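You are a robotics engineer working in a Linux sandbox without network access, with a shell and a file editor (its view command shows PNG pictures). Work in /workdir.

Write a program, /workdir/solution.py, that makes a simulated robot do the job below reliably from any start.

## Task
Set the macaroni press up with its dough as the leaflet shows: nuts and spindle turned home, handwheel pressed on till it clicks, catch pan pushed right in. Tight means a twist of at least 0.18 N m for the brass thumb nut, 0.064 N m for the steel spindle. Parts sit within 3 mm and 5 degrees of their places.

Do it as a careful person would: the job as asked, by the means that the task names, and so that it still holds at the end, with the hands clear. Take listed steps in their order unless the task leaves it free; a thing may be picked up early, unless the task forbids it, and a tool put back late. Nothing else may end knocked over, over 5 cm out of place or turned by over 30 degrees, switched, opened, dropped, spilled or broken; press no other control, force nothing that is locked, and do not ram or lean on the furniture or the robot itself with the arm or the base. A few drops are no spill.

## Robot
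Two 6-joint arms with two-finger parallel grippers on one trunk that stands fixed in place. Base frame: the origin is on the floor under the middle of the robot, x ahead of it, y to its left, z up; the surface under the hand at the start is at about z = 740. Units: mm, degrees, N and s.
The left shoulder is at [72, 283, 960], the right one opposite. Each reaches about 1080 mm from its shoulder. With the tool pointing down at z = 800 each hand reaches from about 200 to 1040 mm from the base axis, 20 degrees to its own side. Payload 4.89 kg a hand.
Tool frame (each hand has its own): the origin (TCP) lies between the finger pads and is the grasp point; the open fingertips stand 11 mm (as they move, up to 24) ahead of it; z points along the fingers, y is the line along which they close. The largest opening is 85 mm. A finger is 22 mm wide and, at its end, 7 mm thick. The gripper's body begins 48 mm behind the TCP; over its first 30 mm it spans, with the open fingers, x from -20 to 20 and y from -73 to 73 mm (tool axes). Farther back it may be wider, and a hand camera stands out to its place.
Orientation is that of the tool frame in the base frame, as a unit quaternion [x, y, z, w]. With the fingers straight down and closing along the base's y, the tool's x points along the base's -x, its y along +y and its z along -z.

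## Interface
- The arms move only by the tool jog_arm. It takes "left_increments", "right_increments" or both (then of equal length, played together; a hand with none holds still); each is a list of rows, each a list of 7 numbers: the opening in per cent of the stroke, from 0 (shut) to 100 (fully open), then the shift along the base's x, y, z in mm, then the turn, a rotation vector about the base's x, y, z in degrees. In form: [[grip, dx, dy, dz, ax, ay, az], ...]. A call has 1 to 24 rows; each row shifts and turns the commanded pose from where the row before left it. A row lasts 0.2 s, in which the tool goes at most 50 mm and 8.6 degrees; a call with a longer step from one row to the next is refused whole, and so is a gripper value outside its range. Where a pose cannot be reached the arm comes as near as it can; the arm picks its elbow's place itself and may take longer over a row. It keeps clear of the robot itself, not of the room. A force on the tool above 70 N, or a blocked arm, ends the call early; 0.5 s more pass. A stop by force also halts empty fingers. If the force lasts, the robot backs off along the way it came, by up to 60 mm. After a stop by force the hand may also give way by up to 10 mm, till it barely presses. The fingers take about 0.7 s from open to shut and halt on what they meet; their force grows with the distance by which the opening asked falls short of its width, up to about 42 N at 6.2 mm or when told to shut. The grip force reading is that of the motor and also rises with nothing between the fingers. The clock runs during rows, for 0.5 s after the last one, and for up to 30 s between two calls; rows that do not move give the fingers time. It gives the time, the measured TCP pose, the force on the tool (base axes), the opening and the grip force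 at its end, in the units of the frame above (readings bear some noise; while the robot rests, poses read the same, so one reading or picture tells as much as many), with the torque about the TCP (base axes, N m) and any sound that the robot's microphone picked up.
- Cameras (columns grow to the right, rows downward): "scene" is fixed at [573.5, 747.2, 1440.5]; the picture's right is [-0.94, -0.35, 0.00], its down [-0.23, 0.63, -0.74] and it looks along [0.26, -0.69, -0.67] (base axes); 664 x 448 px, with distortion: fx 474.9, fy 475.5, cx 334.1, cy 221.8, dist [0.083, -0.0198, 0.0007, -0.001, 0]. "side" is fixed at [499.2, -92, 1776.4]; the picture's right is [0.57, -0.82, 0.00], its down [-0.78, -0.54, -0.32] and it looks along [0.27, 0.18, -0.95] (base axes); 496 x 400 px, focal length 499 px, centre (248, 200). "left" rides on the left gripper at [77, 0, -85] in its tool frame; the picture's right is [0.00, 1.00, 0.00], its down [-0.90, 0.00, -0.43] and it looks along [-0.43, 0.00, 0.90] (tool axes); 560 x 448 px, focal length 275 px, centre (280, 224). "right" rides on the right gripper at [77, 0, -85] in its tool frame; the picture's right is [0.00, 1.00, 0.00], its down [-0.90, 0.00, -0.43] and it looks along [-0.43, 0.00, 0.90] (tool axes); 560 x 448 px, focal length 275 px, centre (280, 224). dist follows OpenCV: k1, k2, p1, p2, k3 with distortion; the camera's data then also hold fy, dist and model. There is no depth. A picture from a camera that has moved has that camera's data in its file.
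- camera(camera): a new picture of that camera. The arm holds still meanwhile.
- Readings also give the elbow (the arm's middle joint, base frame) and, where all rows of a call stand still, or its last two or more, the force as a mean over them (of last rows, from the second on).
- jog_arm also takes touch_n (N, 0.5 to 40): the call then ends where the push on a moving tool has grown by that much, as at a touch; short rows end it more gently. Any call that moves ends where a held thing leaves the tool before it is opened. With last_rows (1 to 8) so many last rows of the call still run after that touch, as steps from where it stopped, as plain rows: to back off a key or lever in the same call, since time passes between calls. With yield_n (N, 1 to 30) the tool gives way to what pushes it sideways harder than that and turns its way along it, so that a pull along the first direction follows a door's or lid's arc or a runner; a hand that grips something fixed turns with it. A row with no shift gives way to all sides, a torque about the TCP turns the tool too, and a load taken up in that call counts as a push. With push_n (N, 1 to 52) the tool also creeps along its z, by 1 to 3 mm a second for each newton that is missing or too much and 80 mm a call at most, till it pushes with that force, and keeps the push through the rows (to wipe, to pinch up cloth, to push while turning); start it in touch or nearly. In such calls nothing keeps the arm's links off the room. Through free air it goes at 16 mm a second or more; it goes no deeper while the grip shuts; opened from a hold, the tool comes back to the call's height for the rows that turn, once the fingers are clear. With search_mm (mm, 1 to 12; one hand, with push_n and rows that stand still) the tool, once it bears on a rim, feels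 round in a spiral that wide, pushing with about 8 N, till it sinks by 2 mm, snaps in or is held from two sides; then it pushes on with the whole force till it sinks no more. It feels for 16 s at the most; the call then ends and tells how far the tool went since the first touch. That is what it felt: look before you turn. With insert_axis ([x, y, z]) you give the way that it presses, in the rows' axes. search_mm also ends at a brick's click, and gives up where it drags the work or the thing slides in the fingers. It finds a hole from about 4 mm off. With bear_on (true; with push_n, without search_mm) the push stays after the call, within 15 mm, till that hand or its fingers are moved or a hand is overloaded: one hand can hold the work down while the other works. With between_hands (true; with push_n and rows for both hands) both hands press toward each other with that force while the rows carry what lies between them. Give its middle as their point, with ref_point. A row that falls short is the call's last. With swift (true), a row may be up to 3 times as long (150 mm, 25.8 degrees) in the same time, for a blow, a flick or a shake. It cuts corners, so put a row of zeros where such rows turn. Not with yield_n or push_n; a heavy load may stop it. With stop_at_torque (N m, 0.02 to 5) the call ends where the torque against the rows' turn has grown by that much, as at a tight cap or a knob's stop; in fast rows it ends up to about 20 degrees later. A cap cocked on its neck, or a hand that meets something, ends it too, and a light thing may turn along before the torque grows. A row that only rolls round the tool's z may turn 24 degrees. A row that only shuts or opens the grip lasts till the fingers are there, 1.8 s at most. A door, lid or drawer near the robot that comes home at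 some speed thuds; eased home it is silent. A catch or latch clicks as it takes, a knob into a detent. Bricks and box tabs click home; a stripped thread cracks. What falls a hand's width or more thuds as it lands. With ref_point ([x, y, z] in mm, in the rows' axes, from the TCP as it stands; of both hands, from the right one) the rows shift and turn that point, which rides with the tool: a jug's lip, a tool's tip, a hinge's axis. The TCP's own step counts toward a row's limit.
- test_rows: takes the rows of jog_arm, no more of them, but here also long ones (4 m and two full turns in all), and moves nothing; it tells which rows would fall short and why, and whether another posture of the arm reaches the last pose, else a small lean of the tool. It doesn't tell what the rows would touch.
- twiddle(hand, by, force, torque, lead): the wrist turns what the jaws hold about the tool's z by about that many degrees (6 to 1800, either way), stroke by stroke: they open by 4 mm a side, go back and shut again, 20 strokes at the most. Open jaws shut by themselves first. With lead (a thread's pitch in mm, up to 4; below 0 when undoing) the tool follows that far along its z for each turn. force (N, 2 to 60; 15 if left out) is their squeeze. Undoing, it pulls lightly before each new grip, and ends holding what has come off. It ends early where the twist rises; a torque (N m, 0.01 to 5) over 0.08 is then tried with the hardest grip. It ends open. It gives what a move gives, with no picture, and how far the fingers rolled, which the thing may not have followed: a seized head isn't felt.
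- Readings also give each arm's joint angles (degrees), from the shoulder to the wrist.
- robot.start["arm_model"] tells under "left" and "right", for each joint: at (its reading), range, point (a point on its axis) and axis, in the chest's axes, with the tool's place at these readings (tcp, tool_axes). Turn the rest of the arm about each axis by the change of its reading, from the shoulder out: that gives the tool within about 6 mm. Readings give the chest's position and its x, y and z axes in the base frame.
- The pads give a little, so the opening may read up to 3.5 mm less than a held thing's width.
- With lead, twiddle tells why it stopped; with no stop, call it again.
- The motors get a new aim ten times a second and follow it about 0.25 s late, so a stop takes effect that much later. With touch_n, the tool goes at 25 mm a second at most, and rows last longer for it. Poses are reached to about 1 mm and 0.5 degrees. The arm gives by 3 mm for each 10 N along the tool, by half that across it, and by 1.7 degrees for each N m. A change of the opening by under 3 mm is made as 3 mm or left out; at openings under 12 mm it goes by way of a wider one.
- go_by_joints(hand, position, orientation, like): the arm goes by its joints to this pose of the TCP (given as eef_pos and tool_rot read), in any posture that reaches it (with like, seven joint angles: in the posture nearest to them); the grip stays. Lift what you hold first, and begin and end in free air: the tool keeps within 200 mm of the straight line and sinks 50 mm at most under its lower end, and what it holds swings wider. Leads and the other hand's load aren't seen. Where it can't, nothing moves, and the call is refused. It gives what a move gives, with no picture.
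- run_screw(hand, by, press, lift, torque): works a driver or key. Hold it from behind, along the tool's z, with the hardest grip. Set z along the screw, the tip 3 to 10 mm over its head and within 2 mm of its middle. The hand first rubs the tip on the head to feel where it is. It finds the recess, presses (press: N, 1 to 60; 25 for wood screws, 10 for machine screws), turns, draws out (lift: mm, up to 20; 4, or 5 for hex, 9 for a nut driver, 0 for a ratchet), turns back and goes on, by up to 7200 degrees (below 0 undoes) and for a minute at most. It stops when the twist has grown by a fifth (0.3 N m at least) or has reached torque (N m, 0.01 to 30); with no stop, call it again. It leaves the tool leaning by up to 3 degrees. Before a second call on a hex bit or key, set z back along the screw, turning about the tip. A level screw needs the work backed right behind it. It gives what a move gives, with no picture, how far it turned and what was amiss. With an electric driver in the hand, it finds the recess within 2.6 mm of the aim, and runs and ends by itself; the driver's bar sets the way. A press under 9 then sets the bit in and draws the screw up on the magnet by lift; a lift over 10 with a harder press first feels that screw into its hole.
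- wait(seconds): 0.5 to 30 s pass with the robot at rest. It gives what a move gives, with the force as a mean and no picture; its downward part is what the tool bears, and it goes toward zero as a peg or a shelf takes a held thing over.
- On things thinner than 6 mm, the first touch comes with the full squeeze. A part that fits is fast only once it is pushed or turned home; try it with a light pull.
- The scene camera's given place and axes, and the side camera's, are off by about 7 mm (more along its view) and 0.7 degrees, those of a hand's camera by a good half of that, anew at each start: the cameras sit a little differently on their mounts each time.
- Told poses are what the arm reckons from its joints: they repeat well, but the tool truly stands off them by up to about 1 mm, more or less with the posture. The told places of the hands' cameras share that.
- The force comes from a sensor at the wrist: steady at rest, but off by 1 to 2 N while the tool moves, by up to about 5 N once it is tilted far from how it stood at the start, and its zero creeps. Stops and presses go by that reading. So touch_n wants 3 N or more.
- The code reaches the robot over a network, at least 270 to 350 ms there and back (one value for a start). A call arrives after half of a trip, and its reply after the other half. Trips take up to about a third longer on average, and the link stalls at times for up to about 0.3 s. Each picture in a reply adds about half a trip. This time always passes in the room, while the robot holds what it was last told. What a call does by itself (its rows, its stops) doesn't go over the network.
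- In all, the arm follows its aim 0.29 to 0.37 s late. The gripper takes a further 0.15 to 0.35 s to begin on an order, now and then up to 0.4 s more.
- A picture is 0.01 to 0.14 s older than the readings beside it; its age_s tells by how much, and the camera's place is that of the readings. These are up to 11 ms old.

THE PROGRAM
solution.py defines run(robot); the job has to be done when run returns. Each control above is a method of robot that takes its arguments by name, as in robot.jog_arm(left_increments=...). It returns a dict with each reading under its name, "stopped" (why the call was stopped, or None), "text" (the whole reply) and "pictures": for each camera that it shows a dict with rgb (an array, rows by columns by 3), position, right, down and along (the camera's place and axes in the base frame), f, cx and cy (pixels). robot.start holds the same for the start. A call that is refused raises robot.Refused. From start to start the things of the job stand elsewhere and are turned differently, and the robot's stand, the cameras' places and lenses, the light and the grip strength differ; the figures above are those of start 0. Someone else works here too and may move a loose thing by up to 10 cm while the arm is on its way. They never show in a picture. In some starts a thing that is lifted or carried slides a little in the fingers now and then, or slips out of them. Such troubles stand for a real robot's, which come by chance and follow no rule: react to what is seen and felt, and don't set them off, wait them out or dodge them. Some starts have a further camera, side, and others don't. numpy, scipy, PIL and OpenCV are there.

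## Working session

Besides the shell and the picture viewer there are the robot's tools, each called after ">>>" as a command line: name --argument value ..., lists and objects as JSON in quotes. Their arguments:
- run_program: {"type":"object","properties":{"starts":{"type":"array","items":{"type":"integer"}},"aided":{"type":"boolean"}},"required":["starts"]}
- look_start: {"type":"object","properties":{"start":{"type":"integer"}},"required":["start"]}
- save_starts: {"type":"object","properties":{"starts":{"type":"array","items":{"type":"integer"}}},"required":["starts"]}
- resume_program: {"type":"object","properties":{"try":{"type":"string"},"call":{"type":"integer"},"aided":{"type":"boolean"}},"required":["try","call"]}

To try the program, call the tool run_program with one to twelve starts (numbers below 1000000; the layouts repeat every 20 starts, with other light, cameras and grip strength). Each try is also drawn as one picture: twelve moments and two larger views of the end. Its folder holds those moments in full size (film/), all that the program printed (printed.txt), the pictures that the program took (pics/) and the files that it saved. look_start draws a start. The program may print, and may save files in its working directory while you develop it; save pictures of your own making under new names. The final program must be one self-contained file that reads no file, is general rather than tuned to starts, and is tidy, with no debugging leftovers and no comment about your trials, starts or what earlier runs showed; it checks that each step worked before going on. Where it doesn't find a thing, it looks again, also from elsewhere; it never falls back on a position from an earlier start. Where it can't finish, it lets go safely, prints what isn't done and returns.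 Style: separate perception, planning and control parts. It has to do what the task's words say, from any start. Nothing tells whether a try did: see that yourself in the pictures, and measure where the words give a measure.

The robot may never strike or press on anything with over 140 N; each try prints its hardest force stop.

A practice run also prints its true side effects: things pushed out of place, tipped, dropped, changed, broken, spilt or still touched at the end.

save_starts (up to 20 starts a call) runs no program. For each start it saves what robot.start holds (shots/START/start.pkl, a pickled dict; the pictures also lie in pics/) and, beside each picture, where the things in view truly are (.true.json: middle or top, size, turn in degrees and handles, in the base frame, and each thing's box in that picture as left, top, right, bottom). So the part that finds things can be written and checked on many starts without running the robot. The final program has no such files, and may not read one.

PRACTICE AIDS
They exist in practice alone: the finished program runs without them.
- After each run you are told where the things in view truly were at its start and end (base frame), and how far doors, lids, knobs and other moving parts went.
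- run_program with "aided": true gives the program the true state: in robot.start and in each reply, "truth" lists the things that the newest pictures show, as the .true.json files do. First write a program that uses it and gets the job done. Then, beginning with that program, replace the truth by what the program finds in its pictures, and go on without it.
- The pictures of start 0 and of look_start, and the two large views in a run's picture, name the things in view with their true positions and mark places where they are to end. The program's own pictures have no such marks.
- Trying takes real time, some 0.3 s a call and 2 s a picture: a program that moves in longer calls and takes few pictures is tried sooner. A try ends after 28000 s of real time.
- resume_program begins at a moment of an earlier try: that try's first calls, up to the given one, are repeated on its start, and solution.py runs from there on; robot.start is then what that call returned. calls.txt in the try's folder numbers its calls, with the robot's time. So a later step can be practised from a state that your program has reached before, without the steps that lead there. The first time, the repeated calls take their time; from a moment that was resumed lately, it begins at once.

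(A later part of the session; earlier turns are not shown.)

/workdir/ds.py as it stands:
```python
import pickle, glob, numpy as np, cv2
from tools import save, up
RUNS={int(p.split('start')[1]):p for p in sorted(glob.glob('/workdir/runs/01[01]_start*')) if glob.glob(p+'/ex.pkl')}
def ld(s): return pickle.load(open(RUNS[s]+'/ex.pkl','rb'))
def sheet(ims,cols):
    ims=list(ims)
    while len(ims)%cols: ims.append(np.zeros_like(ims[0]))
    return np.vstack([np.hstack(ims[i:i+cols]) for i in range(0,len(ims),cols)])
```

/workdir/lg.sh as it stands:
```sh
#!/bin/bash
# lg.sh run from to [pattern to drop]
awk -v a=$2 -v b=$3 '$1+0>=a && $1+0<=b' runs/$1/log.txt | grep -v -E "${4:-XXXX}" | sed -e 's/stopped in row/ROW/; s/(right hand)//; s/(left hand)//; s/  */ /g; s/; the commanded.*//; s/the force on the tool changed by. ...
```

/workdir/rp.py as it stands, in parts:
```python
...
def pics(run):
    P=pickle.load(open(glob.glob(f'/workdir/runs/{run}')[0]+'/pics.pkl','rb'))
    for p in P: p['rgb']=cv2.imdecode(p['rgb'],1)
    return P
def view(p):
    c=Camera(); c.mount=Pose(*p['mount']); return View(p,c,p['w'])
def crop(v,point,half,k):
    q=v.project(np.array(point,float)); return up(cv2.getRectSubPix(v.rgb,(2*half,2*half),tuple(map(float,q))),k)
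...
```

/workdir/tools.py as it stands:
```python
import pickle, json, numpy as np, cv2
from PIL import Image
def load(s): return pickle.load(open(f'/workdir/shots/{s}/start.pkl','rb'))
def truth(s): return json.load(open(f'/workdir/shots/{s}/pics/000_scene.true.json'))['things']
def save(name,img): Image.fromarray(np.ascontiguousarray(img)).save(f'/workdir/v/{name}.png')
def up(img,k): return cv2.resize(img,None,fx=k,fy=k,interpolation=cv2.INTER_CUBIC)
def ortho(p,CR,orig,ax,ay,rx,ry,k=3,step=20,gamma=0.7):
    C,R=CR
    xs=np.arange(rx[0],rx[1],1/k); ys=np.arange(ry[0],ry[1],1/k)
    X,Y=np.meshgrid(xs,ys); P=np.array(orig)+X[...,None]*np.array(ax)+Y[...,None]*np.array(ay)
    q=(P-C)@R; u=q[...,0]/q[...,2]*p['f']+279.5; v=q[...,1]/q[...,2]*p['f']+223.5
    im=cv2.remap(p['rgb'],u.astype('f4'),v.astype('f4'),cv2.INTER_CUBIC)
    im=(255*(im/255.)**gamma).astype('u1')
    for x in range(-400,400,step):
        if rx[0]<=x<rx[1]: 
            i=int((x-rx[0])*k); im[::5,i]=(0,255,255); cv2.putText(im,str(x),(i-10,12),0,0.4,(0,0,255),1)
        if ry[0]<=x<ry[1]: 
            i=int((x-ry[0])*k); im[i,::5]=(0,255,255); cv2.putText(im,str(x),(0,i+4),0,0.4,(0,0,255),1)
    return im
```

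```bash
cd /workdir && sed -n 1,290p src/d_control.py
```

```text
# ======================================================================================
# Control
# ======================================================================================

OPEN = 85.0
ATTEMPTS = 5


class Setback(Exception):
    """A step went wrong; another attempt may put it right."""


def steps_through(poses):
    return [np.r_[b.p - a.p, turn_between(a.R, b.R)] for a, b in zip(poses, poses[1:])]


def eased_steps(start, end, pace, roll=0.0):
    """Rows of a straight move that begins and ends at half its pace (mm a row)."""
    angle = abs(roll) + np.linalg.norm(turn_between(start.R, end.R @ turn(-UP * roll)))
    length = max(np.linalg.norm(end.p - start.p) / pace, angle / 8.3)
    if length < 0.003:
        return []
    count = int(np.ceil(length))
    shares = np.r_[0, (np.arange(count) + 0.5) / count, 1] if length > 0.3 else [0, 1]
    return steps_through([between(start, end, roll, share) for share in shares])


def pause(rows):
    return [np.zeros(6)] * rows


class Arm:
    """The moves and readings of one arm."""

    def __init__(self, robot, side, scene):
        self.robot, self.side, self.scene = robot, side, scene
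        self.outward = 1 if side == "left" else -1
        self.chain, self.camera = Chain(robot.start, side), Camera()
        self.opening, self.grasp, self.sounds = OPEN, None, ""
        self.offset = told_tool_pose(robot.start["pictures"][side]).p - robot.start[side + "_eef_pos"]
        self._take(robot.start)

    def _take(self, reply):
        self.reply = reply
        self.pose = Pose(self.read("eef_pos") + self.offset, Rotation.from_quat(self.read("tool_rot")).as_matrix())
        self.sounds += str(reply.get("heard") or "")

    def read(self, name):
        return np.array(self.reply[f"{self.side}_{name}"], float)

    @property
    def roll(self):
        return self.chain.sense * self.read("joint angles")[6]

    def look(self):
        picture = self.robot.camera(camera=self.side)["pictures"][self.side]
        return View(picture, self.camera, self.read("gripper_width"))

    def jog(self, steps, **options):
        """Runs rows of shift and turn; tells why they were stopped, if they were."""
        for first in range(0, len(steps), 24):
            rows = [[100 * self.opening / OPEN, *map(float, step)] for step in steps[first:first + 24]]
            self._take(self.robot.jog_arm(**{self.side + "_increments": rows}, **options))
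            if self.reply["stopped"]:
                return self.reply["stopped"]
        return None

    def move(self, steps):
        stopped = self.jog(steps)
        if stopped:
            raise Setback(stopped)

    def set_fingers(self, opening):
        self.opening = float(np.clip(opening, 0, OPEN))
        self.move(pause(1))

    def glide(self, pose, pace=20):
        self.move(eased_steps(self.pose, pose, pace) + pause(2))

    def travel(self, pose):
        """Goes up, across and down to a pose."""
        posture = self.chain.posture(pose)
        if posture is None:
            raise Setback("a pose is out of reach")
        roll = posture[0] - self.roll
        hand = self.grasp.load if self.grasp else hand_spheres(max(self.opening, self.read("gripper_width")))
        rise, fall = plan_route(self.scene, self.chain, self.pose, pose, roll, hand)
        pace = 30 if self.grasp else 45
        self.move(eased_steps(self.pose, rise, pace) + eased_steps(rise, fall, pace, roll)
                  + eased_steps(fall, pose, 22) + pause(2))

    def creep(self, pose, pace=2.0, touch=5.0):
        """Goes toward a pose until something is touched; gives the way that is left."""
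        start = self.pose
        angle = np.linalg.norm(turn_between(start.R, pose.R))
        count = int(max(np.linalg.norm(pose.p - start.p) / pace, angle / 2)) + 1
        if not self.jog(steps_through([between(start, pose, 0, i / count) for i in range(count + 1)]), touch_n=touch):
            self.jog(pause(2))
        return (pose.p - self.pose.p) @ unit(pose.p - start.p)

    def holds(self, grip):
        return abs(self.read("gripper_width") - grip.width) < (9 if self.opening else 4.5) \
            and self.read("finger_force") > 1.5

    def park(self):
        self.opening = OPEN
        self.travel(Pose([430, self.outward * 420, 1040], pointing_down()))


class Screwing:
    """Turns a held nut or spindle home, stroke by stroke."""

    FIRST, LAST, UTMOST = -165.0, 135.0, 166.0  # the wrist's roll: a stroke's ends, and its limit in tightening

    def __init__(self, arm, seat):
        self.arm, self.thread, self.grip = arm, seat.thread, arm.grasp.grip
        self.home = arm.scene.stand(seat.pose.p)
        self.height = (arm.pose @ arm.grasp.hold.inverse()).p[2] - self.home[2]
        self.zero = 0.0

    @property
    def twist(self):
        return self.arm.read("moment")[2] - self.zero

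    def _rows(self, angle, size, pitch):
        count = int(np.ceil(abs(angle) / size))
        return [np.r_[-UP * pitch * angle / count / 360, self.arm.pose.axis * angle / count]] * count if count else []

    def _turn(self, rows, **options):
        before = self.arm.roll
        stopped = self.arm.jog(rows, **options)
        self.height -= (self.arm.roll - before) / 360 * self.thread.pitch
        if not self.arm.holds(self.grip):
            raise Setback("it left the fingers while it was turned")
        return stopped

    def catch(self):
        """The first stroke, about the thread's own axis and under a light push."""
        arm = self.arm
        axis = (arm.pose @ arm.grasp.hold.inverse()).p
        poses = [Pose(axis, turn(-UP * angle)) @ arm.pose.shifted(-axis) for angle in np.arange(0, self.LAST - arm.roll, 8)]
        self._turn(steps_through(poses) + pause(1), push_n=5, stop_at_torque=2 * self.thread.torque)

    def regrip(self):
        arm, grip = self.arm, self.grip
        level = self.home[2] + max(self.height, 0) + grip.level
        pose = Pose([*self.home[:2], level], pointing_down(arm.pose.yaw + 180))
        back = (arm.roll - self.FIRST + 4) // grip.spins.step * grip.spins.step
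        arm.set_fingers(grip.width + 14)
        arm.grasp = None
        arm.move(steps_through([arm.pose, pose]) + self._rows(-back, 23, 0) + pause(2))
        self.zero = arm.read("moment")[2]
        arm.set_fingers(0)

    def stroke(self):
        """Turns on, briskly while home is still far; tells whether the twist has risen."""
        pitch, angle = self.thread.pitch, self.LAST - self.arm.roll
        brisk = np.clip((self.height - 1.2) / pitch * 360, 0, angle)
        return self._turn(self._rows(brisk, 20, pitch) + self._rows(angle - brisk, 6, pitch), stop_at_torque=self.thread.snug)

    def tighten(self):
        """Turns on in small steps until the twist that stays at rest is high enough."""
        for _ in range(16):
            if self.arm.roll > self.UTMOST:
                break
            self._turn(self._rows(self.thread.step, self.thread.step, self.thread.pitch) + pause(2))
            if self.twist >= self.thread.torque:
                return True
        return False

    def run(self):
        self.catch()
        for _ in range(int(self.height / self.thread.pitch * 1.2) + 6):
            self.regrip()
            if self.stroke() and self.tighten():
                if self.height > 3:
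                    raise Setback("it is jammed short of home")
                return
        raise Setback("it does not get tight")


class Job:
    def __init__(self, robot):
        self.robot, self.scene = robot, Scene()
        self.left, self.right = self.arms = [Arm(robot, side, self.scene) for side in ("left", "right")]
        self.busy = None

    def use(self, arm):
        if self.busy not in (None, arm):
            self.busy.park()
        self.busy = arm
        return arm

    def view_from(self, arm, position, yaw=0.0, lean=0.0):
        arm.opening = OPEN
        arm.travel(plan_look(self.scene, arm.chain, position, pointing_down(yaw, lean)))
        return arm.look()

    # ---- finding things

    def stand_in(self, view):
        found = search([view], STAND, lattice(np.arange(400, 950, 6), np.arange(-350, 350, 6), [TABLE]))
        return found[0].pose if found and found[0].score > 0.4 else None

    def find_stand(self, arm):
        for x, y in ((700, 0), (600, 120), (780, -120), (520, -120), (800, 150)):
            self.scene.stand = self.stand_in(self.view_from(arm, [x, y * arm.outward, 1045])) or self.scene.stand
            if self.scene.stand:
                return
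        raise Setback("the stand is not to be seen")

    def calibrate(self, arm):
        views = []
        for yaw, lean, ahead, z in ((-60, 0, 30, 1000), (0, -12, 70, 1030), (60, 0, 30, 1000)):
            position = self.scene.stand.p * [1, 1, 0] + turn(UP * yaw * arm.outward) @ [ahead, 0, z]
            views.append(self.view_from(arm, position, yaw * arm.outward, lean))
        arm.camera.mount = NOMINAL_MOUNT
        self.scene.stand, support = calibrate(arm.camera, views, self.scene.stand)
        if support < 0.5:
            self.scene.stand = None
            raise Setback("the stand does not look as it should")

    def follow_stand(self, arm, view):
        """Brings the stand's pose up to date."""
        covers = self.scene.press()[1:]
        if arm.grasp:
            covers.append((arm.grasp.part.shape, view.tool @ arm.grasp.hold.inverse()))
        slack = six([2, 2, 0.4], [0.02, 0.02, 1])
        pose, support = fit([view], STAND.shape, self.scene.stand, slack, (5, 3, 2, 1.5, 1.5), covers)
        if support < 0.35:
            self.scene.stand = self.stand_in(view) or self.scene.stand
            raise Setback("the stand is not where it was")
        self.scene.stand = pose

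    def survey(self, arm, parts, wide=False):
        """Looks over an arm's side of the table for parts."""
        scene = self.scene
        x, y = scene.stand.p[:2]
        spots = [(-50, 330), (110, 300), (30, 170)] + [(-110, 60), (-130, 250), (150, 90), (40, 450)] * wide
        views = [self.view_from(arm, [min(x + ahead, 850), y + aside * arm.outward, 1045]) for ahead, aside in spots]
        scene.views = [view for view in scene.views if view.camera is not arm.camera] + views
        if not scene.leaflet:
            found = search(views, LEAFLET, lattice(np.arange(x + 90, 1100, 5), np.arange(-300, 400, 5), [TABLE]))
            scene.leaflet = found[0].pose if found and found[0].score > SEEN else None
        cells = scene.cells(np.arange(330, 980, 3), y + arm.outward * np.arange(-60 * wide, 560, 3))
        for part in parts:
            scene.loose = [seen for seen in scene.loose if seen.part is not part]
            missing = sum(seat.part is part for seat in SEATS if seat not in scene.seated) or 1
            for seen in search(views, part, cells, part.rests + part.fallen * wide, 12)[:missing]:
                if seen.score > SEEN and all(seen.score > other.score or np.linalg.norm(other.middle - seen.middle) > 22
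                                             for other in scene.loose):
                    scene.note(seen)

    def known(self, part):
        return max((seen for seen in self.scene.loose if seen.part is part), key=lambda seen: seen.score, default=None)

    def fitter(self, seat):
        """The arm that puts a part in: that of the part's side, unless only the other reaches the seat."""
        seen = self.known(seat.part)
        arms = sorted(self.arms, key=lambda arm: arm.outward * (self.scene.stand.p[1] - seen.middle[1]))
        hover = self.scene.stand(seat.pose.p) + UP * (seat.rest + seat.hover + seat.part.grip.level + 6)
        return next((arm for arm in arms if arm.chain.reaches(hover)), arms[0])

    def fetcher(self, seen, fitter):
        """The fitter if it reaches a part well, else the arm whose shoulder is nearer."""
        if fitter.chain.reaches(np.r_[seen.middle[:2], 900]):
            return fitter
        return min(self.arms, key=lambda arm: np.linalg.norm(arm.chain.points[0] - seen.middle))

    def locate(self, part):
        """A sighting of a part; where there is none, each side of the table is looked over again."""
        for arm in sorted(self.arms, key=lambda arm: arm is not self.busy):
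            if not self.known(part):
                self.survey(self.use(arm), [part], wide=True)
        if not self.known(part):
            raise Setback("it is not to be seen")
        return self.known(part)

    def look_closely(self, arm, seen):
        """Two views from near by, and the sighting that they bear out."""
        scene, part = self.scene, seen.part
        for _ in range(3):
            x, y = seen.pose([0, -20 * (part is PAN), part.height / 2])[:2]
            z = 865 + max(part.height, 55) / 2
            views = [self.view_from(arm, [x, y, z], yaw) for yaw in sorted((-40, 40), key=lambda a: abs(a + arm.roll))]
            scene.forget(seen)
            for reach in (40 + 30 * (part is PAN), 150):
                found = recognise(views, part, scene.cells(*(middle + np.arange(-reach, reach, 2.5) for middle in (x, y))))
```

```bash
cd /workdir && sed -n 290,560p src/d_control.py; ls runs | tail -20; cat rp.py
```

```text
                found = recognise(views, part, scene.cells(*(middle + np.arange(-reach, reach, 2.5) for middle in (x, y))))
                if found:
                    break
            else:
                break
            near, seen = seen.middle, found
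            scene.note(seen)
            if np.linalg.norm(seen.middle - near) < 30:
                return views, seen
        raise Setback("it is not where it was")

    # ---- taking and putting down

    def fetch(self, seat):
        """Gets a part into the hand that is to put it in, by way of the table if need be; gives that arm."""
        for _ in range(4):
            seen = self.locate(seat.part)
            fitter = self.fitter(seat)
            arm = self.use(self.fetcher(seen, fitter))
            if self.take(arm, seen) and arm is fitter:
                return arm
            self.put_down(arm, fitter)
        raise Setback("it cannot be stood upright")

    def take(self, arm, seen):
        """Picks a part up; tells whether it is held fit for putting in."""
        scene, part = self.scene, seen.part
        views, seen = self.look_closely(arm, seen)
        if part is SPINDLE and seen.pose.tilt < 10:
            scene.holder = Pose(seen.pose.p)
        by_handle = part is PAN and seen.pose.tilt < 45
        cost, grasp = (plan_pan_grasp if by_handle else plan_grasp)(scene, arm.chain, seen)
        if cost > 12:
            raise Setback("there is no room to take it")
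        arm.opening = grasp.opening
        arm.travel(grasp.tool.shifted(-grasp.tool.axis * STANDOFF))
        views.append(arm.look())
        if refine(views[-1:], part, seen.pose, six(1.5, 2), (4, 3, 2, 1.5)).score < 0.3:
            raise Setback("it was moved")
        grasp.tool = grasp.tool.shifted(refine(views, part, seen.pose, six([1, 1, 0.3], 0.1), (3, 2, 1.5)).middle - seen.middle)
        if arm.creep(grasp.tool, 4) > 3.5:
            raise Setback("the fingers met something")
        grasp.hold = grasp.hold @ Pose(grasp.tool.inverse()(arm.pose.p) * [1, 0, 1])
        self.grip(arm, grasp)
        scene.forget(seen)
        arm.glide(arm.pose.shifted(UP * (45 if part is SPINDLE else 25)), 10)
        if not arm.holds(grasp.grip):
            raise Setback("it slipped out")
        return by_handle or not grasp.lean

    def grip(self, arm, grasp):
        """Shuts the fingers: fully on a rigid part, only by a few newtons on the dough."""
        for opening in (40, 37) if grasp.part is DOUGH else (0,):
            arm.set_fingers(opening)
            if arm.read("finger_force") > 2.4:
                break
        if not arm.holds(grasp.grip):
            raise Setback("the fingers missed it")
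        arm.grasp = grasp

    def check_hold(self, arm, view):
        grasp = arm.grasp
        expected = grasp.hold.inverse()
        squeeze = (arm.read("gripper_width") + 2.2) / 48 if grasp.part is DOUGH else 1
        pose, support = held_pose(view, grasp.part, expected, expected(grasp.grip.middle), squeeze)
        if not arm.holds(grasp.grip):
            raise Setback("it slipped out")
        if support > 0.4:
            grasp.hold = pose.inverse()

    def let_go(self, arm, width, rise=45):
        arm.set_fingers(width + 14)
        arm.grasp = None
        arm.glide(arm.pose.shifted(-arm.pose.axis * rise), 12)

    def put_down(self, arm, next_arm):
        """Sets the held part down on a free spot, as nearly upright as it can."""
        grasp, part = arm.grasp, arm.grasp.part
        cost, spot = plan_put_down(self.scene, arm.chain, grasp, next_arm.chain)
        if spot is None:
            raise Setback("there is no room to put it down")
        above = UP * (45 if part is SPINDLE else 30)
        arm.travel(spot.shifted(above) @ grasp.hold)
        self.check_hold(arm, arm.look())
        arm.glide(spot.shifted(above * 0.8) @ grasp.hold, 10)
        arm.creep(spot.shifted(-UP * (1 if part is DOUGH else 3)) @ grasp.hold, touch=3)
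        self.let_go(arm, grasp.grip.width + 6 if spot.tilt < 1 else OPEN)
        self.scene.note(Sighting(part, spot, 1.0))

    def recover(self):
        """After a setback: puts down what is still held, or else opens the fingers, and rises."""
        arm = self.busy
        arm.jog(pause(2))
        if arm.grasp and arm.holds(arm.grasp.grip):
            arm.creep(arm.pose.shifted(UP * min(40, HIGHEST - arm.pose.p[2])), 4, 12)
            self.put_down(arm, arm)
            return
        if arm.grasp:
            self.scene.note(Sighting(arm.grasp.part, Pose([*arm.pose.p[:2], BOARD]), 1.0))
        arm.grasp = None
        if arm.pose.p[2] < HIGHEST - 30:
            arm.set_fingers(max(arm.opening, arm.read("gripper_width") + 12))
            arm.creep(arm.pose.shifted(-arm.pose.axis * 30), 4, 12)

    # ---- putting the press together

    def bring(self, arm, seat):
        """Carries the held part to just over its seat and lines it up; gives where it is to be lowered to."""
        scene, grasp = self.scene, arm.grasp
        place = plan_seating(scene, arm.chain, grasp, seat)[1]
        if place is None:
            raise Setback("its place is out of reach")
        for height in sorted({max(seat.hover, OVER_POSTS - place.p[2]), seat.hover}, reverse=True):
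            over = arm.chain.within_reach(scene.stand @ place.shifted(UP * height) @ grasp.hold)
            if np.linalg.norm((arm.pose.p - over.p)[:2]) < 60 and np.linalg.norm(turn_between(arm.pose.R, over.R)) < 20:
                arm.glide(over, 15)
            else:
                arm.travel(over)
            view = arm.look()
            self.check_hold(arm, view)
            self.follow_stand(arm, view)
        arm.glide(scene.stand @ place.shifted(UP * (seat.hover - 2)) @ grasp.hold, 10)
        return scene.stand @ place @ grasp.hold

    def lower(self, arm, seat, tool):
        """Lowers the held part until it bears, feeling round if it stands on a rim; tells whether it went in."""
        beyond = 3 if seat.thread else 1
        allowed = max(2.2, (seat.mouth - seat.rest) / 3)
        if arm.creep(tool.shifted(-UP * beyond), touch=3 if seat.part is DOUGH else 5) - beyond > allowed \
                and seat.part is not DOUGH:
            arm.jog(pause(3), push_n=10, search_mm=4, insert_axis=[0, 0, -1])
        if not arm.holds(arm.grasp.grip):
            raise Setback("it slipped out")
        return arm.pose.p[2] - tool.p[2] < allowed

    def click_on(self, arm):
        for force in (18, 27, 36):
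            if "snap" not in arm.sounds:
                arm.jog(pause(6), push_n=force)
        if "snap" not in arm.sounds:
            raise Setback("it does not click")

    def view_of_seat(self, arm, seat):
        position = self.scene.stand(seat.pose.p) + UP * (seat.part.height + 45)
        view = self.view_from(arm, position, wrap(arm.pose.yaw + 180))
        self.follow_stand(arm, view)
        return view

    def is_seated(self, arm, seat):
        view, pose = self.view_of_seat(arm, seat), self.scene.stand @ seat.pose
        return seat_check(view, seat.part, pose, self.scene.press())

    def put_in(self, seat):
        part = seat.part
        arm = self.fetch(seat)
        width, arm.sounds = arm.grasp.grip.width, ""
        if not any(self.lower(arm, seat, self.bring(arm, seat)) for _ in range(3)):
            raise Setback("it does not go in")
        if seat.thread:
            Screwing(arm, seat).run()
        if part is HANDWHEEL:
            self.click_on(arm)
        self.let_go(arm, width, 25)
        if not self.is_seated(arm, seat):
            raise Setback("it does not sit in its place")
        self.scene.seated.append(seat)

    def lay_pan(self):
        """Leads the pan's nose under the deck and sets it down between the rails."""
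        scene, arm = self.scene, self.fetch(PAN_HOME)
        grasp = arm.grasp
        entry = plan_pan_entry(scene, arm.chain, grasp)[1]
        arm.travel(scene.stand @ entry.shifted(UP * 110) @ grasp.hold)
        view = arm.look()
        self.check_hold(arm, view)
        self.follow_stand(arm, view)
        arm.glide(scene.stand @ entry.shifted(UP * 70) @ grasp.hold, 10)
        for pose in (entry, PAN_LAID.shifted(UP * PAN_LIFT)):
            if arm.creep(scene.stand @ pose @ grasp.hold, 3) > 4:
                raise Setback("it meets the press")
        arm.creep(scene.stand @ PAN_LAID.shifted(-UP * 2) @ grasp.hold, 1.5, 4)
        arm.set_fingers(grasp.opening)
        arm.grasp = None
        arm.glide(arm.pose.shifted(UP * 40), 10)
        self.pan_on_stand(arm)

    def pan_on_stand(self, arm):
        """The pan's pose in the stand's frame."""
        scene = self.scene
        out = -scene.stand.R[:, 1]
        yaw = np.degrees(np.arctan2(-out[1], -out[0]))
        views = [self.view_from(arm, scene.stand.p + out * 60 + UP * 260, wrap(yaw + side)) for side in (-30, 30)]
        self.follow_stand(arm, views[-1])
        found = [refine(views, PAN, scene.stand @ PAN_HOME.pose.shifted([0, -way, 0]), six([2, 4, 1], [1, 1, 3]),
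                        covers=scene.press()) for way in range(0, 80, 6)]
        best = max(found, key=lambda seen: seen.score)
        if best.score < 0.3:
            raise Setback("it is not on the stand")
        return scene.stand.inverse() @ best.pose

    def push_pan(self):
        scene = self.scene
        way = 10 - self.pan_on_stand(self.busy).p[1]
        plans = [(*plan_pan_push(scene, arm.chain, way), arm) for arm in self.arms]
        cost, home, arm = min(plans, key=lambda plan: plan[0] + 0.1 * (plan[2] is not self.busy))
        if cost > 12:
            raise Setback("there is no room to push it")
        inward = scene.stand.R[:, 1]
        self.use(arm).set_fingers(0)
        arm.travel(home.shifted(UP * 35 - inward * way))
        if arm.creep(home.shifted(-inward * way), 3) > 3:
            raise Setback("the fingers met something")
        if arm.creep(home.shifted(inward * 5), 2, 6) > 7.5:
            arm.creep(home.shifted(inward * 5), 1, 12)
        arm.glide(arm.pose.shifted(-inward * 15), 8)
        arm.glide(arm.pose.shifted(UP * 50), 12)
        if np.linalg.norm(self.pan_on_stand(arm).p - PAN_HOME.pose.p) > 2.5:
            raise Setback("it is not right in")

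    # ---- the whole job

    def get_to_know(self, arm, parts):
        self.use(arm)
        if not self.scene.stand:
            self.find_stand(arm)
        self.calibrate(arm)
        self.survey(arm, parts)

    def attempt(self, name, step, *arguments):
        for _ in range(ATTEMPTS):
            try:
                step(*arguments)
                print(f"{name}: done")
                return
            except (Setback, self.robot.Refused) as trouble:
                print(f"{name}: {trouble}")
                try:
                    self.recover()
                except (Setback, self.robot.Refused) as trouble:
                    print(f"{name}: {trouble}")
        raise Setback(f"{name} failed")

    def run(self):
        self.busy = self.left
        self.attempt("right side", self.get_to_know, self.right, [BRIDGE, NUT, SPINDLE, HANDWHEEL])
        self.attempt("left side", self.get_to_know, self.left, [DIE, BARREL, DOUGH, PLUNGER, PAN])
        pan = self.known(PAN)
        pan_turn = plan_pan_turn(self.scene, self.fitter(PAN_HOME).chain, pan) if pan else len(SEATS)
        for count, seat in enumerate(SEATS, 1):
            self.attempt(seat.part.name, self.put_in, seat)
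            if count == pan_turn:
                self.attempt("pan laid", self.lay_pan)
        self.attempt("pan pushed in", self.push_pan)
        self.busy.park()


def run(robot):
    Job(robot).run()
011_start24
011_start25
011_start26
011_start27
011_start28
011_start29
011_start30
011_start31
012_start8
013_start0
013_start13
013_start2
014_start40
014_start41
014_start42
014_start44
014_start48
014_start49
014_start58
014_start59
from dev import *
def pics(run):
    P=pickle.load(open(glob.glob(f'/workdir/runs/{run}')[0]+'/pics.pkl','rb'))
    for p in P: p['rgb']=cv2.imdecode(p['rgb'],1)
    return P
def view(p):
    c=Camera(); c.mount=Pose(*p['mount']); return View(p,c,p['w'])
def crop(v,point,half,k):
    q=v.project(np.array(point,float)); return up(cv2.getRectSubPix(v.rgb,(2*half,2*half),tuple(map(float,q))),k)
def ptruth(p,n): return [t for t in p['truth'] or [] if t['name'].endswith(n)]
```

```bash
cd /workdir && for r in 41 42 59; do echo "=== $r"; grep -n -E "==" runs/014_start$r/log.txt | head -20; done; ls runs/014_start41
```

```text
=== 41
23:  34.2 == right side: done
43:  68.6 == left side: done
81: 124.4 == die: done
114: 168.9 == barrel: done
141: 212.8 == dough: it slipped out
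154: 229.5 == dough: it is not where it was
190: 292.8 == dough: it is not to be seen
223: 352.1 == dough: it is not to be seen
256: 410.0 == dough: it is not to be seen
=== 42
23:  34.4 == right side: done
43:  67.7 == left side: done
79: 116.3 == die: done
112: 159.8 == barrel: done
126: 180.8 == dough: stopped in row 1 (left hand): the held thing left the tool; the commanded pose is now the measured one
145: 208.5 == dough: the fingers missed it
164: 235.8 == dough: the fingers missed it
183: 263.4 == dough: the fingers missed it
201: 289.9 == dough: stopped in row 1 (left hand): the held thing left the tool; the commanded pose is now the measured one
=== 59
23:  32.7 == right side: done
43:  65.9 == left side: done
80: 115.5 == die: done
114: 161.4 == barrel: done
129: 191.5 == dough: stopped in row 1 (right hand): the held thing left the tool; the commanded pose is now the measured one
147: 217.9 == dough: stopped in row 1 (right hand): the held thing left the tool; the commanded pose is now the measured one
170: 253.2 == dough: it slipped out
196: 295.1 == dough: the fingers missed it
215: 323.0 == dough: the fingers missed it
calls.txt
film
film.png
log.txt
pics
pics.pkl
printed.txt
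solution.py
```

```bash
cd /workdir && W=220 ./lg.sh 014_start41 169 216; echo; W=220 ./lg.sh 014_start42 160 210; echo; W=220 ./lg.sh 014_start59 162 225
```

```text
 173.4 jog l n14 p[494. 260.6 892.4] roll-44 w85.3/85 ff0.0 F[-0.1 0. 0.1] Mz0.0 
 173.4 look #25 l [-0.1 -0. 0.2]
 177.6 jog l n13 p[494.1 260.6 892.5] roll37 w85.3/85 ff0.0 F[0.3 0.3 0.8] Mz0.01 
 177.6 look #26 l [ 0. -0.1 0.2]
 177.6 search dough [25, 26] ['0.74 [494.1 260.3 748.6] y0 t0.2', '0.24 [492. 293.4 761.8] y28 t93.0']
 177.6 examine dough 0.74 ev118 [494. 260.4 748.9] y0 t0.0 [494. 260.4 776.4] [(494, 260, 776, 179, 0)]
 177.6 search dough [25, 26] []
 177.6 grasp 0.00 grip (0, 0, 48) lean 0 spare 20 [494. 260.4 812.3] y-180 t180.0
 182.1 jog l n11 p[493.9 260.4 862.5] roll-3 w67.3/67 ff0.1 F[-0.1 0. 0.7] Mz0.01 
 182.1 look #27 l [0.1 0.2 0.1]
 186.3 jog l n13 {'touch_n': 5.0} p[494.5 260.4 812.1] roll-4 w67.3/67 ff0.1 F[0.1 0.2 0.5] Mz0.01 
 187.8 jog l n2 p[494.5 260.4 812.1] roll-4 w67.3/67 ff0.0 F[0.4 0.3 0.3] Mz0.0 
 190.4 jog l n1 p[494.3 260.5 812. ] roll-4 w40.8/40 ff4.2 F[-0.2 0.2 1.6] Mz0.01 
 192.7 jog l n6 p[494. 260.8 836.5] roll-4 w40.8/40 ff4.1 F[ 0.2 0.3 -1.7] Mz-0.02 
 192.7 plan_seating 0.62 [ 0. 0. 105.] y-15 t0.0
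 197.9 jog l n20 p[ 596. -2.6 1010.2] roll-5 w40.8/40 ff4.2 F[ 0.1 1. -1.3] Mz-0.01 
 197.9 look #28 l [ 0.2 -0. 0.1]
 197.9 held dough 0.72 [0. 0. 0. 0. 0. 0.] at [595.7 -2.4 974.5] t0 [(596, -3, 975, 156, 0)]
 197.9 stand [596. -2. 739.8] y-7 t0.1 0.78
 201.2 jog l n7 p[597. -1.9 957.9] roll-4 w40.8/40 ff3.6 F[ 0. 0.2 -0.5] Mz-0.01 
 201.2 look #29 l [-0.2 0.1 -0.1]
 201.2 held dough 0.74 [0. 0. 0. 0. 0. 0.] at [596.1 -1.8 922. ] t0 [(596, -3, 923, 156, 0)]
 201.2 stand [595.9 -1.8 739.7] y-7 t0.1 0.78
 203.7 jog l n3 p[597. -1.8 956.6] roll-5 w40.8/40 ff3.5 F[ 0.4 0. -0.8] Mz-0.01 
 211.9 jog l n25 {'touch_n': 3} p[596.3 -2.3 906.7] roll-4 w34.0/40 ff16.8 F[ 0.4 0.3 -0.7] Mz-0.01 
 212.8 jog l n2 p[596.8 -1.1 907.2] roll-4 w38.4/40 ff1.1 F[0.4 0.4 1.9] Mz0.0 ROW 1 : the held thing left the tool
 212.8 == dough: it slipped out
 215.0 jog l n2 p[596.8 -1.2 907.3] roll-4 w41.1/40 ff0.0 F[ 0.2 -0.3 0. ] Mz0.0 

 164.3 jog l n14 p[650.2 176.2 892.7] roll-50 w85.2/85 ff0.2 F[-0.2 -0.4 1.1] Mz0.01 
 164.3 look #25 l [-0. 0.3 -0.1]
 168.6 jog l n14 p[648.9 176.4 892.6] roll30 w85.2/85 ff0.0 F[ 0.1 0. -0.1] Mz0.0 
 168.6 look #26 l [ 0.1 -0.2 -0.4]
 168.6 search dough [25, 26] ['0.80 [649.1 176.4 749.2] y-45 t0.4']
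 168.6 examine dough 0.79 ev132 [648.9 176.3 749. ] y-45 t0.0 [648.9 176.3 776.5] [(649, 177, 776, -48, 0)]
 168.6 search dough [25, 26] []
 168.6 grasp 0.00 grip (0, 0, 48) lean 0 spare 20 [648.9 176.3 812.5] y165 t180.0
 172.7 jog l n10 p[649.1 176.3 862.2] roll5 w67.2/67 ff0.2 F[0.8 0.1 0.9] Mz0.03 
 172.7 look #27 l [ 0.1 -0.2 -0.1]
 176.8 jog l n13 {'touch_n': 5.0} p[648.7 176.3 813.1] roll5 w67.2/67 ff0.2 F[ 0.6 -0.4 0.9] Mz0.0 
 178.2 jog l n2 p[648.7 176.3 813.1] roll5 w67.2/67 ff0.0 F[ 0.2 -0.5 0.6] Mz0.0 
 180.8 jog l n1 p[648.9 176.5 812.9] roll5 w40.5/40 ff1.2 F[0.7 0. 0.5] Mz0.0 ROW 1 : the held thing left the tool
 180.8 == dough: ROW 1 : the held thing left the tool
 182.2 jog l n2 p[648.9 176.5 812.9] roll5 w40.5/40 ff1.6 F[ 0.8 -0.1 1.3] Mz0.01 
 183.7 jog l n1 p[648.9 176.5 812.9] roll5 w53.2/52 ff0.0 F[0.7 0. 1.4] Mz0.0 
 186.2 jog l n8 {'touch_n': 12} p[649.1 176.6 842.3] roll5 w53.2/52 ff0.1 F[ 1.2 -0.7 -0.1] Mz-0.02 
 187.6 jog l n2 p[649.1 176.6 842.1] roll5 w53.2/52 ff0.1 F[ 1.2 -0.7 0.4] Mz-0.02 
 190.6 jog l n10 p[648.6 176.3 892.7] roll30 w85.2/85 ff0.1 F[0.6 0. 0.5] Mz0.0 
 190.6 look #28 l [ 0.2 -0.2 -0.1]
 194.9 jog l n14 p[648.7 176.4 892.8] roll-50 w85.2/85 ff0.0 F[ 0.5 -0.7 0.7] Mz0.0 
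 194.9 look #29 l [ 0.1 -0.1 0.1]
 194.9 search dough [28, 29] ['0.55 [649.7 177.8 747.6] y0 t0.4', '0.24 [634.9 202.1 760.6] y61 t89.3']
 194.9 examine dough 0.56 ev63 [649.7 177.8 749. ] y0 t0.0 [649.7 177.8 776.5] [(649, 177, 776, -48, 0)]
 194.9 search dough [28, 29] []
 194.9 grasp 0.00 grip (0, 0, 48) lean 0 spare 20 [649.7 177.8 812.4] y165 t180.0
 199.6 jog l n13 p[649.7 177.4 862.2] roll5 w67.2/67 ff0.1 F[0.7 0. 1.2] Mz0.01 
 199.6 look #30 l [-0.1 -0.1 -0.3]
 203.8 jog l n13 {'touch_n': 5.0} p[649.7 177.4 812.7] roll5 w67.2/67 ff0.1 F[0.3 0.1 1. ] Mz0.02 
 205.2 jog l n2 p[649.6 177.4 812.8] roll5 w67.2/67 ff0.0 F[0.2 0. 1. ] Mz0.01 
 206.9 jog l n1 p[649.6 177.3 813. ] roll5 w40.5/40 ff1.1 F[ 0.7 -0.1 1.9] Mz0.02 
 208.5 jog l n1 p[649.6 177.3 813.2] roll5 w36.5/37 ff4.8 F[ 0. -0.1 2.2] Mz0.01 
 208.5 == dough: the fingers missed it
 209.8 jog l n2 p[649.6 177.3 813.2] roll5 w36.8/37 ff5.6 F[0.1 0. 2.3] Mz0.02 

 166.9 jog l n20 p[ 430. 419.2 1040.4] roll21 w84.8/85 ff0.1 F[ 0.1 -0.6 -0.2] Mz0.0 
 174.2 jog r n26 p[607. 213.3 892.4] roll0 w85.3/85 ff0.1 F[ 0.5 -0.6 0.7] Mz0.01 
 174.2 look #25 r [-0.2 0.2 -0.4]
 178.2 jog r n13 p[607.1 211.7 892.2] roll80 w85.3/85 ff0.0 F[-0.2 -0.1 0.2] Mz0.0 
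 178.2 look #26 r [-0.2 -0.3 0.2]
 178.2 search dough [25, 26] ['0.81 [612.6 215.6 750. ] y-0 t0.6', '0.27 [617.9 248.9 762.4] y15 t90.9']
 178.2 examine dough 0.78 ev129 [612.3 215.6 749.2] y-0 t0.0 [612.3 215.6 776.7] [(612, 217, 776, 67, 0)]
 178.2 search dough [25, 26] []
 178.2 grasp 0.00 grip (0, 0, 48) lean 0 spare 20 [612.3 215.6 812.7] y-135 t180.0
 183.7 jog r n17 p[612.3 216.3 862.4] roll-5 w67.2/67 ff0.1 F[-0.2 0.1 0.3] Mz0.0 
 183.7 look #27 r [-0. 0.1 0.1]
 187.8 jog r n13 {'touch_n': 5.0} p[612.5 214.9 813. ] roll-5 w67.2/67 ff0.1 F[ 0.8 -0.2 -0.1] Mz0.0 
 189.2 jog r n2 p[612.3 215. 812.9] roll-5 w67.2/67 ff0.0 F[ 0.8 -0.3 -0.3] Mz-0.01 
 191.5 jog r n1 p[612.3 214.6 812.5] roll-5 w40.5/40 ff0.5 F[ 0. 0.2 -0.6] Mz0.01 ROW 1 : the held thing left the tool
 191.5 == dough: ROW 1 : the held thing left the tool
 192.9 jog r n2 p[612.2 214.7 812.5] roll-5 w40.8/40 ff1.0 F[-0.1 0.3 -0.8] Mz0.01 
 194.4 jog r n1 p[612.3 214.7 812.5] roll-5 w52.9/53 ff0.0 F[ 0.3 0.1 -0.5] Mz0.01 
 197.0 jog r n8 {'touch_n': 12} p[612. 214.7 842.3] roll-5 w52.9/53 ff0.1 F[ 0. -0.5 0. ] Mz-0.01 
 198.4 jog r n2 p[612.1 214.7 842.2] roll-5 w52.9/53 ff0.0 F[ 0. -0.5 -0.2] Mz-0.02 
 200.8 jog r n7 p[612.2 215.6 892.9] roll-0 w85.3/85 ff0.1 F[-0.4 -0.6 -0.1] Mz-0.01 
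 200.8 look #28 r [-0.2 0.3 -0.2]
 205.1 jog r n14 p[612.5 215.8 892.6] roll80 w85.3/85 ff0.1 F[-0.8 -0.7 0.8] Mz-0.01 
 205.1 look #29 r [-0.2 0.1 0.1]
 205.1 search dough [28, 29] ['0.56 [614.8 214.3 748.3] y0 t4.6', '0.25 [595.7 193.3 758.2] y106 t91.8']
 205.1 examine dough 0.50 ev44 [611.9 217. 749. ] y0 t0.0 [611.9 217. 776.5] [(613, 217, 776, 68, 0)]
 205.1 search dough [28, 29] []
 205.1 grasp 0.00 grip (0, 0, 48) lean 0 spare 20 [611.9 217. 812.5] y-150 t180.0
 210.2 jog r n15 p[611.5 216.2 862.4] roll10 w67.2/67 ff0.0 F[-0.7 0.6 0.2] Mz0.0 
 210.2 look #30 r [-0.2 0.4 -0.1]
 214.3 jog r n13 {'touch_n': 5.0} p[611.8 217.9 812.8] roll10 w67.2/67 ff0.1 F[ 0.4 0. -0.2] Mz0.01 
 215.7 jog r n2 p[611.7 217.8 812.7] roll10 w67.2/67 ff0.1 F[ 0.1 -0.2 -0.1] Mz0.01 
 217.9 jog r n1 p[611.9 218. 812.6] roll10 w40.5/40 ff0.1 F[-0.7 0.1 0.5] Mz0.01 ROW 1 : the held thing left the tool
 217.9 == dough: ROW 1 : the held thing left the tool
 219.3 jog r n2 p[611.9 218.1 812.6] roll10 w40.8/40 ff1.4 F[-0.9 0.3 0.2] Mz0.01 
 220.9 jog r n1 p[611.9 218.1 812.7] roll10 w52.9/53 ff0.1 F[-0.6 0.1 0.6] Mz0.01 
 223.5 jog r n8 {'touch_n': 12} p[611.7 218.1 842.1] roll10 w52.9/53 ff0.0 F[-0.2 -0.6 0. ] Mz-0.01 
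 224.8 jog r n2 p[611.7 218.1 842.1] roll10 w52.9/53 ff0.0 F[-0.1 -0.4 -0.1] Mz-0.01 
```

```bash
cd /workdir && for r in 40 44 48 49 58; do echo "=== $r"; awk '/== barrel: done/{f=1} /== dough: done/{f=0} f' runs/014_start$r/log.txt | grep -E "jog .* w[34][0-9]|held|grasp|lowered|==" | sed -e 's/  */ /g' | cut -c1-170; done
```

```text
=== 40
 161.4 == barrel: done
 169.9 grasp 0.00 grip (0, 0, 48) lean 0 spare 20 [698.6 353.8 812.5] y180 t180.0
 181.5 jog l n1 p[698.7 354. 813.4] roll6 w41.2/40 ff3.5 F[ 0.6 -0.1 2.5] Mz0.0 
 183.6 jog l n6 p[698.1 353.8 837.5] roll6 w41.2/40 ff3.0 F[-0.1 0. -0.9] Mz-0.01 
 190.7 jog l n25 p[ 722.1 15.8 1011.2] roll30 w41.2/40 ff3.1 F[-0.1 0.3 -0.1] Mz0.01 
 190.7 held dough 0.69 [0. 0. 0. 0. 0. 0.] at [721.9 15.4 975.1] t0 [(722, 14, 974, 139, 1)]
 193.7 jog l n7 p[723. 15.6 959.3] roll30 w41.2/40 ff3.3 F[-0.5 0.3 -0.3] Mz0.02 
 193.7 held dough 0.69 [0. 0. 0. 0. 0. 0.] at [722.6 15.2 923.1] t0 [(722, 15, 922, 139, 1)]
 195.8 jog l n3 p[721.8 15.6 956.7] roll30 w41.2/40 ff2.9 F[ 0.3 0. -0.6] Mz0.02 
 202.7 jog l n25 {'touch_n': 3} p[722.1 15.5 909.4] roll30 w41.2/40 ff2.7 F[-0.1 0. -0.4] Mz0.02 
 204.1 jog l n2 p[722.2 15.5 909.5] roll30 w41.2/40 ff3.6 F[-0.2 -0.2 -0.8] Mz0.04 
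 204.1 lowered dough [-0.2 0.1 0.5] [(722, 14, 872, 139, 1)]
=== 44
 159.4 == barrel: done
 168.2 grasp 0.94 grip (0, 0, 48) lean 45 spare 20 [648.6 382. 773.4] y99 t130.5
 187.5 jog l n1 p[648.7 381.3 774.5] roll89 w39.1/40 ff4.8 F[-1.9 -2.4 2.5] Mz-0.12 
 189.6 jog l n6 p[648.4 381.6 798.5] roll89 w39.7/40 ff6.1 F[-1.8 -1.8 -0.6] Mz-0.14 
 195.4 jog l n23 p[573.7 423.6 829.2] roll1 w39.7/40 ff6.2 F[-2. -0.5 0.3] Mz0.0 
 195.4 held dough 0.74 [-1.34 -0.91 0.39 -0.15 -1.8 0.14] at [586.2 425.7 798.4] t1 [(586, 427, 797, 99, 179)]
 197.6 jog l n4 p[574. 424.3 822.6] roll0 w39.7/40 ff5.9 F[-2. -0.3 1. ] Mz-0.04 
 201.4 jog l n13 {'touch_n': 3} p[573.5 424.3 800.2] roll0 w39.7/40 ff5.3 F[-2.2 -0.1 0.8] Mz-0.06 stopped in row 13 (left hand): the force on the tool changed by as much
 214.1 grasp 0.00 grip (0, 0, 48) lean 0 spare 20 [584.3 427.6 803.5] y-165 t180.0
 225.2 jog l n1 p[585. 427.3 803.4] roll1 w39.7/40 ff5.7 F[-0.7 -0.4 1.5] Mz-0.02 
 227.3 jog l n6 p[585. 427.2 828. ] roll1 w39.7/40 ff5.5 F[-1. -0.2 -1.8] Mz-0.03 
 234.9 jog l n27 p[ 673.4 41.2 1009.7] roll31 w39.7/40 ff5.6 F[-0.8 -0.3 -0.7] Mz-0.02 
 234.9 held dough 0.56 [0. 0. 0. 0. 0. 0.] at [672.6 41.6 974.2] t1 [(672, 42, 974, 33, 179)]
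 237.8 jog l n7 p[673. 41.1 957.3] roll31 w39.7/40 ff5.4 F[-0.9 0. -0.6] Mz-0.02 
 237.8 held dough 0.66 [0. 0. 0. 0. 0. 0.] at [672.3 41.8 921.6] t0 [(672, 42, 921, 33, 180)]
 239.9 jog l n3 p[672.2 41.2 955.8] roll30 w39.7/40 ff5.5 F[-0.8 0.2 -0.9] Mz0.01 
 247.2 jog l n25 {'touch_n': 3} p[672.4 41.2 907.3] roll31 w39.7/40 ff5.8 F[-0.8 -0.1 1.1] Mz0.01 stopped in row 1 (left hand): the force on the tool changed by as much a
 247.2 lowered dough [-0.2 0.2 -0.2] [(672, 42, 871, 33, 180)]
=== 48
=== 49
 198.2 == barrel: done
 207.5 grasp 0.89 grip (0, 0, 48) lean 45 spare 20 [559.1 443.1 775.3] y-108 t136.0
 223.9 jog l n1 p[559.5 442.4 776. ] roll-34 w41.1/40 ff3.9 F[ 1.2 -0.2 1.9] Mz-0.25 
 226.2 jog l n6 p[559.6 442.2 800.9] roll-34 w41.1/40 ff3.6 F[ 1.6 -1.8 -1.3] Mz-0.29 
 231.2 jog l n17 p[487.6 465. 827.8] roll-26 w41.1/40 ff3.2 F[-1.7 0.5 -1.9] Mz-0.04 
 231.2 held dough 0.73 [-1.94 1.05 0.18 0.11 -2.33 -0.1 ] at [495.4 474. 798.3] t2 [(497, 473, 797, 70, 1)]
 233.7 jog l n4 p[488.9 464.9 821.6] roll-26 w41.1/40 ff3.8 F[-1.5 0.6 -1.1] Mz-0.03 
 237.4 jog l n13 {'touch_n': 3} p[488.9 465.2 799.3] roll-26 w41.1/40 ff3.9 F[-1.7 0.4 0.2] Mz-0.02 stopped in row 13 (left hand): the force on the tool changed by as muc
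 250.0 grasp 0.00 grip (0, 0, 48) lean 0 spare 20 [495.6 472.1 803.3] y-150 t180.0
 262.8 jog l n1 p[495.9 471.7 803.7] roll-6 w41.1/40 ff3.5 F[1.1 0.1 2. ] Mz-0.02 
 265.2 jog l n6 p[495.3 471.7 828.2] roll-6 w41.1/40 ff3.1 F[ 0. -0.2 -2.6] Mz-0.03 
 273.5 jog l n29 p[ 658.5 26.9 1010.1] roll22 w41.1/40 ff2.6 F[ 0.6 0.3 -1.2] Mz0.0 
 273.5 held dough 0.71 [0. 0. 0. 0. 0. 0.] at [658.7 27.2 973.7] t0 [(660, 26, 974, -4, 0)]
 276.6 jog l n7 p[659.2 26. 958.6] roll22 w41.1/40 ff3.4 F[-0.1 0.2 -1.5] Mz0.0 
 276.6 held dough 0.68 [0. 0. 0. 0. 0. 0.] at [659.4 26.5 922.2] t0 [(660, 26, 922, -5, 0)]
 279.0 jog l n3 p[659.3 25.6 955.9] roll22 w41.1/40 ff3.5 F[ 0.1 -0.1 -1.4] Mz0.02 
 286.4 jog l n25 {'touch_n': 3} p[659.2 25.8 908.2] roll22 w41.1/40 ff3.2 F[ 0.8 -0.2 -0.9] Mz0.01 
 287.9 jog l n2 p[659.2 25.7 908.2] roll22 w41.1/40 ff3.7 F[ 0.5 -0.3 -1. ] Mz0.01 
 287.9 lowered dough [ 0.2 -0.2 -0.1] [(660, 25, 872, -5, 0)]
=== 58
 161.0 == barrel: done
 169.3 grasp 0.01 grip (0, 0, 48) lean 0 spare 20 [632.2 334. 812.4] y-120 t180.0
 182.1 jog l n1 p[631.8 334.4 812.6] roll-55 w41.2/40 ff3.5 F[0.6 0.1 1.5] Mz0.0 
 184.2 jog l n6 p[631.4 334.3 837.1] roll-55 w41.2/40 ff2.7 F[-0.1 0.5 -1.4] Mz-0.01 
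 189.4 jog l n21 p[ 763.5 35. 1009.9] roll-17 w41.2/40 ff3.5 F[-0.4 0.5 -1.4] Mz-0.02 
 189.4 held dough 0.62 [0. 0. 0. 0. 0. 0.] at [763.5 35.4 973.8] t0 [(763, 36, 974, -100, 0)]
 192.2 jog l n7 p[763.6 35.2 957.4] roll-17 w41.2/40 ff2.7 F[ 0. 0.7 -0.7] Mz0.0 
 192.2 held dough 0.67 [0. 0. 0. 0. 0. 0.] at [763.2 35.2 921.8] t0 [(763, 36, 921, -100, 0)]
 194.2 jog l n3 p[763.4 34.9 956.1] roll-16 w41.2/40 ff2.5 F[-0.4 0.1 -1.1] Mz0.0 
 201.0 jog l n25 {'touch_n': 3} p[763.8 34.9 906.7] roll-17 w41.2/40 ff2.7 F[-0.5 -0.1 -0.6] Mz0.0 
 202.3 jog l n2 p[763.8 34.9 906.7] roll-17 w41.2/40 ff3.2 F[-0.1 -0.1 -0.5] Mz0.0 
 202.3 lowered dough [ 0.4 0. -1.3] [(763, 35, 871, -100, 0)]
```

```bash
cd /workdir && cat > t40.py <<'E'
from rp import *
from ds import sheet, save
ims=[]
for run,idx,pt in (('014_start42',[25,26,28,29],[649,177,790]),('014_start59',[25,26,28,29],[612,216,790])):
    P=pics(run)
    ims.append(np.hstack([crop(view(P[i]),pt,60,3) for i in idx]))
save('dent',np.vstack(ims))
E
python t40.py; for r in 40 41 42 44 48 49 58 59; do echo "== $r: $(grep -E 'jog l' runs/014_start$r/log.txt | grep -oE 'w[0-9.]+/[0-9]+ ff[0-9.]+' | grep -E 'ff0\.[0-3]' | cut -d' ' -f1 | uniq | awk '!s[$0]++' | head -24 | tr '\n' ' ')"; done; grep "==" runs/014_start48/log.txt | head
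```

```text
== 40: w85.2/85 w73.2/73 w67.6/67 w80.3/80 w74.4/74 w67.2/67 w60.8/61 w84.8/85 w43.9/44 w38.0/38 w43.2/43 w55.2/55 w41.6/41 
== 41: w85.3/85 w73.1/73 w67.7/67 w80.2/80 w74.5/74 w67.3/67 w41.1/40 w53.0/53 
== 42: w85.2/85 w73.2/73 w67.2/67 w80.5/80 w74.5/74 w53.2/52 w49.2/49 w48.8/49 w84.8/85 w66.8/67 w48.5/48 w40.5/40 w52.8/53 
== 44: w85.2/85 w73.2/73 w67.3/67 w80.3/80 w74.4/74 w61.1/61 w44.3/44 w38.1/38 w36.0/36 
== 48: w85.3/85 w73.2/73 w67.5/67 w36.5/36 w35.9/36 w84.8/85 
== 49: w85.3/85 w73.1/73 w66.6/67 w84.7/85 w79.9/80 w74.1/74 w67.3/67 w61.2/61 w44.9/44 w38.4/38 w36.4/36 w36.0/36 
== 58: w85.3/85 w73.2/73 w67.6/67 w80.4/80 w74.3/74 w67.2/67 w61.2/61 w44.0/44 w37.9/38 w48.4/48 w41.6/42 w42.0/42 w42.4/42 w35.6/36 w47.6/48 w36.0/36 w48.0/48 w84.8/85 w36.4/36 w36.8/36 w48.9/49 
== 59: w85.3/85 w73.2/73 w67.2/67 w80.5/80 w74.0/74 w84.8/85 
  31.0 == right side: done
  64.1 == left side: done
 122.5 == die: done
 148.1 == pan laid: a pose is out of reach
 193.4 == pan laid: a pose is out of reach
 237.0 == pan laid: a pose is out of reach
 279.5 == pan laid: a pose is out of reach
 321.9 == pan laid: a pose is out of reach
```

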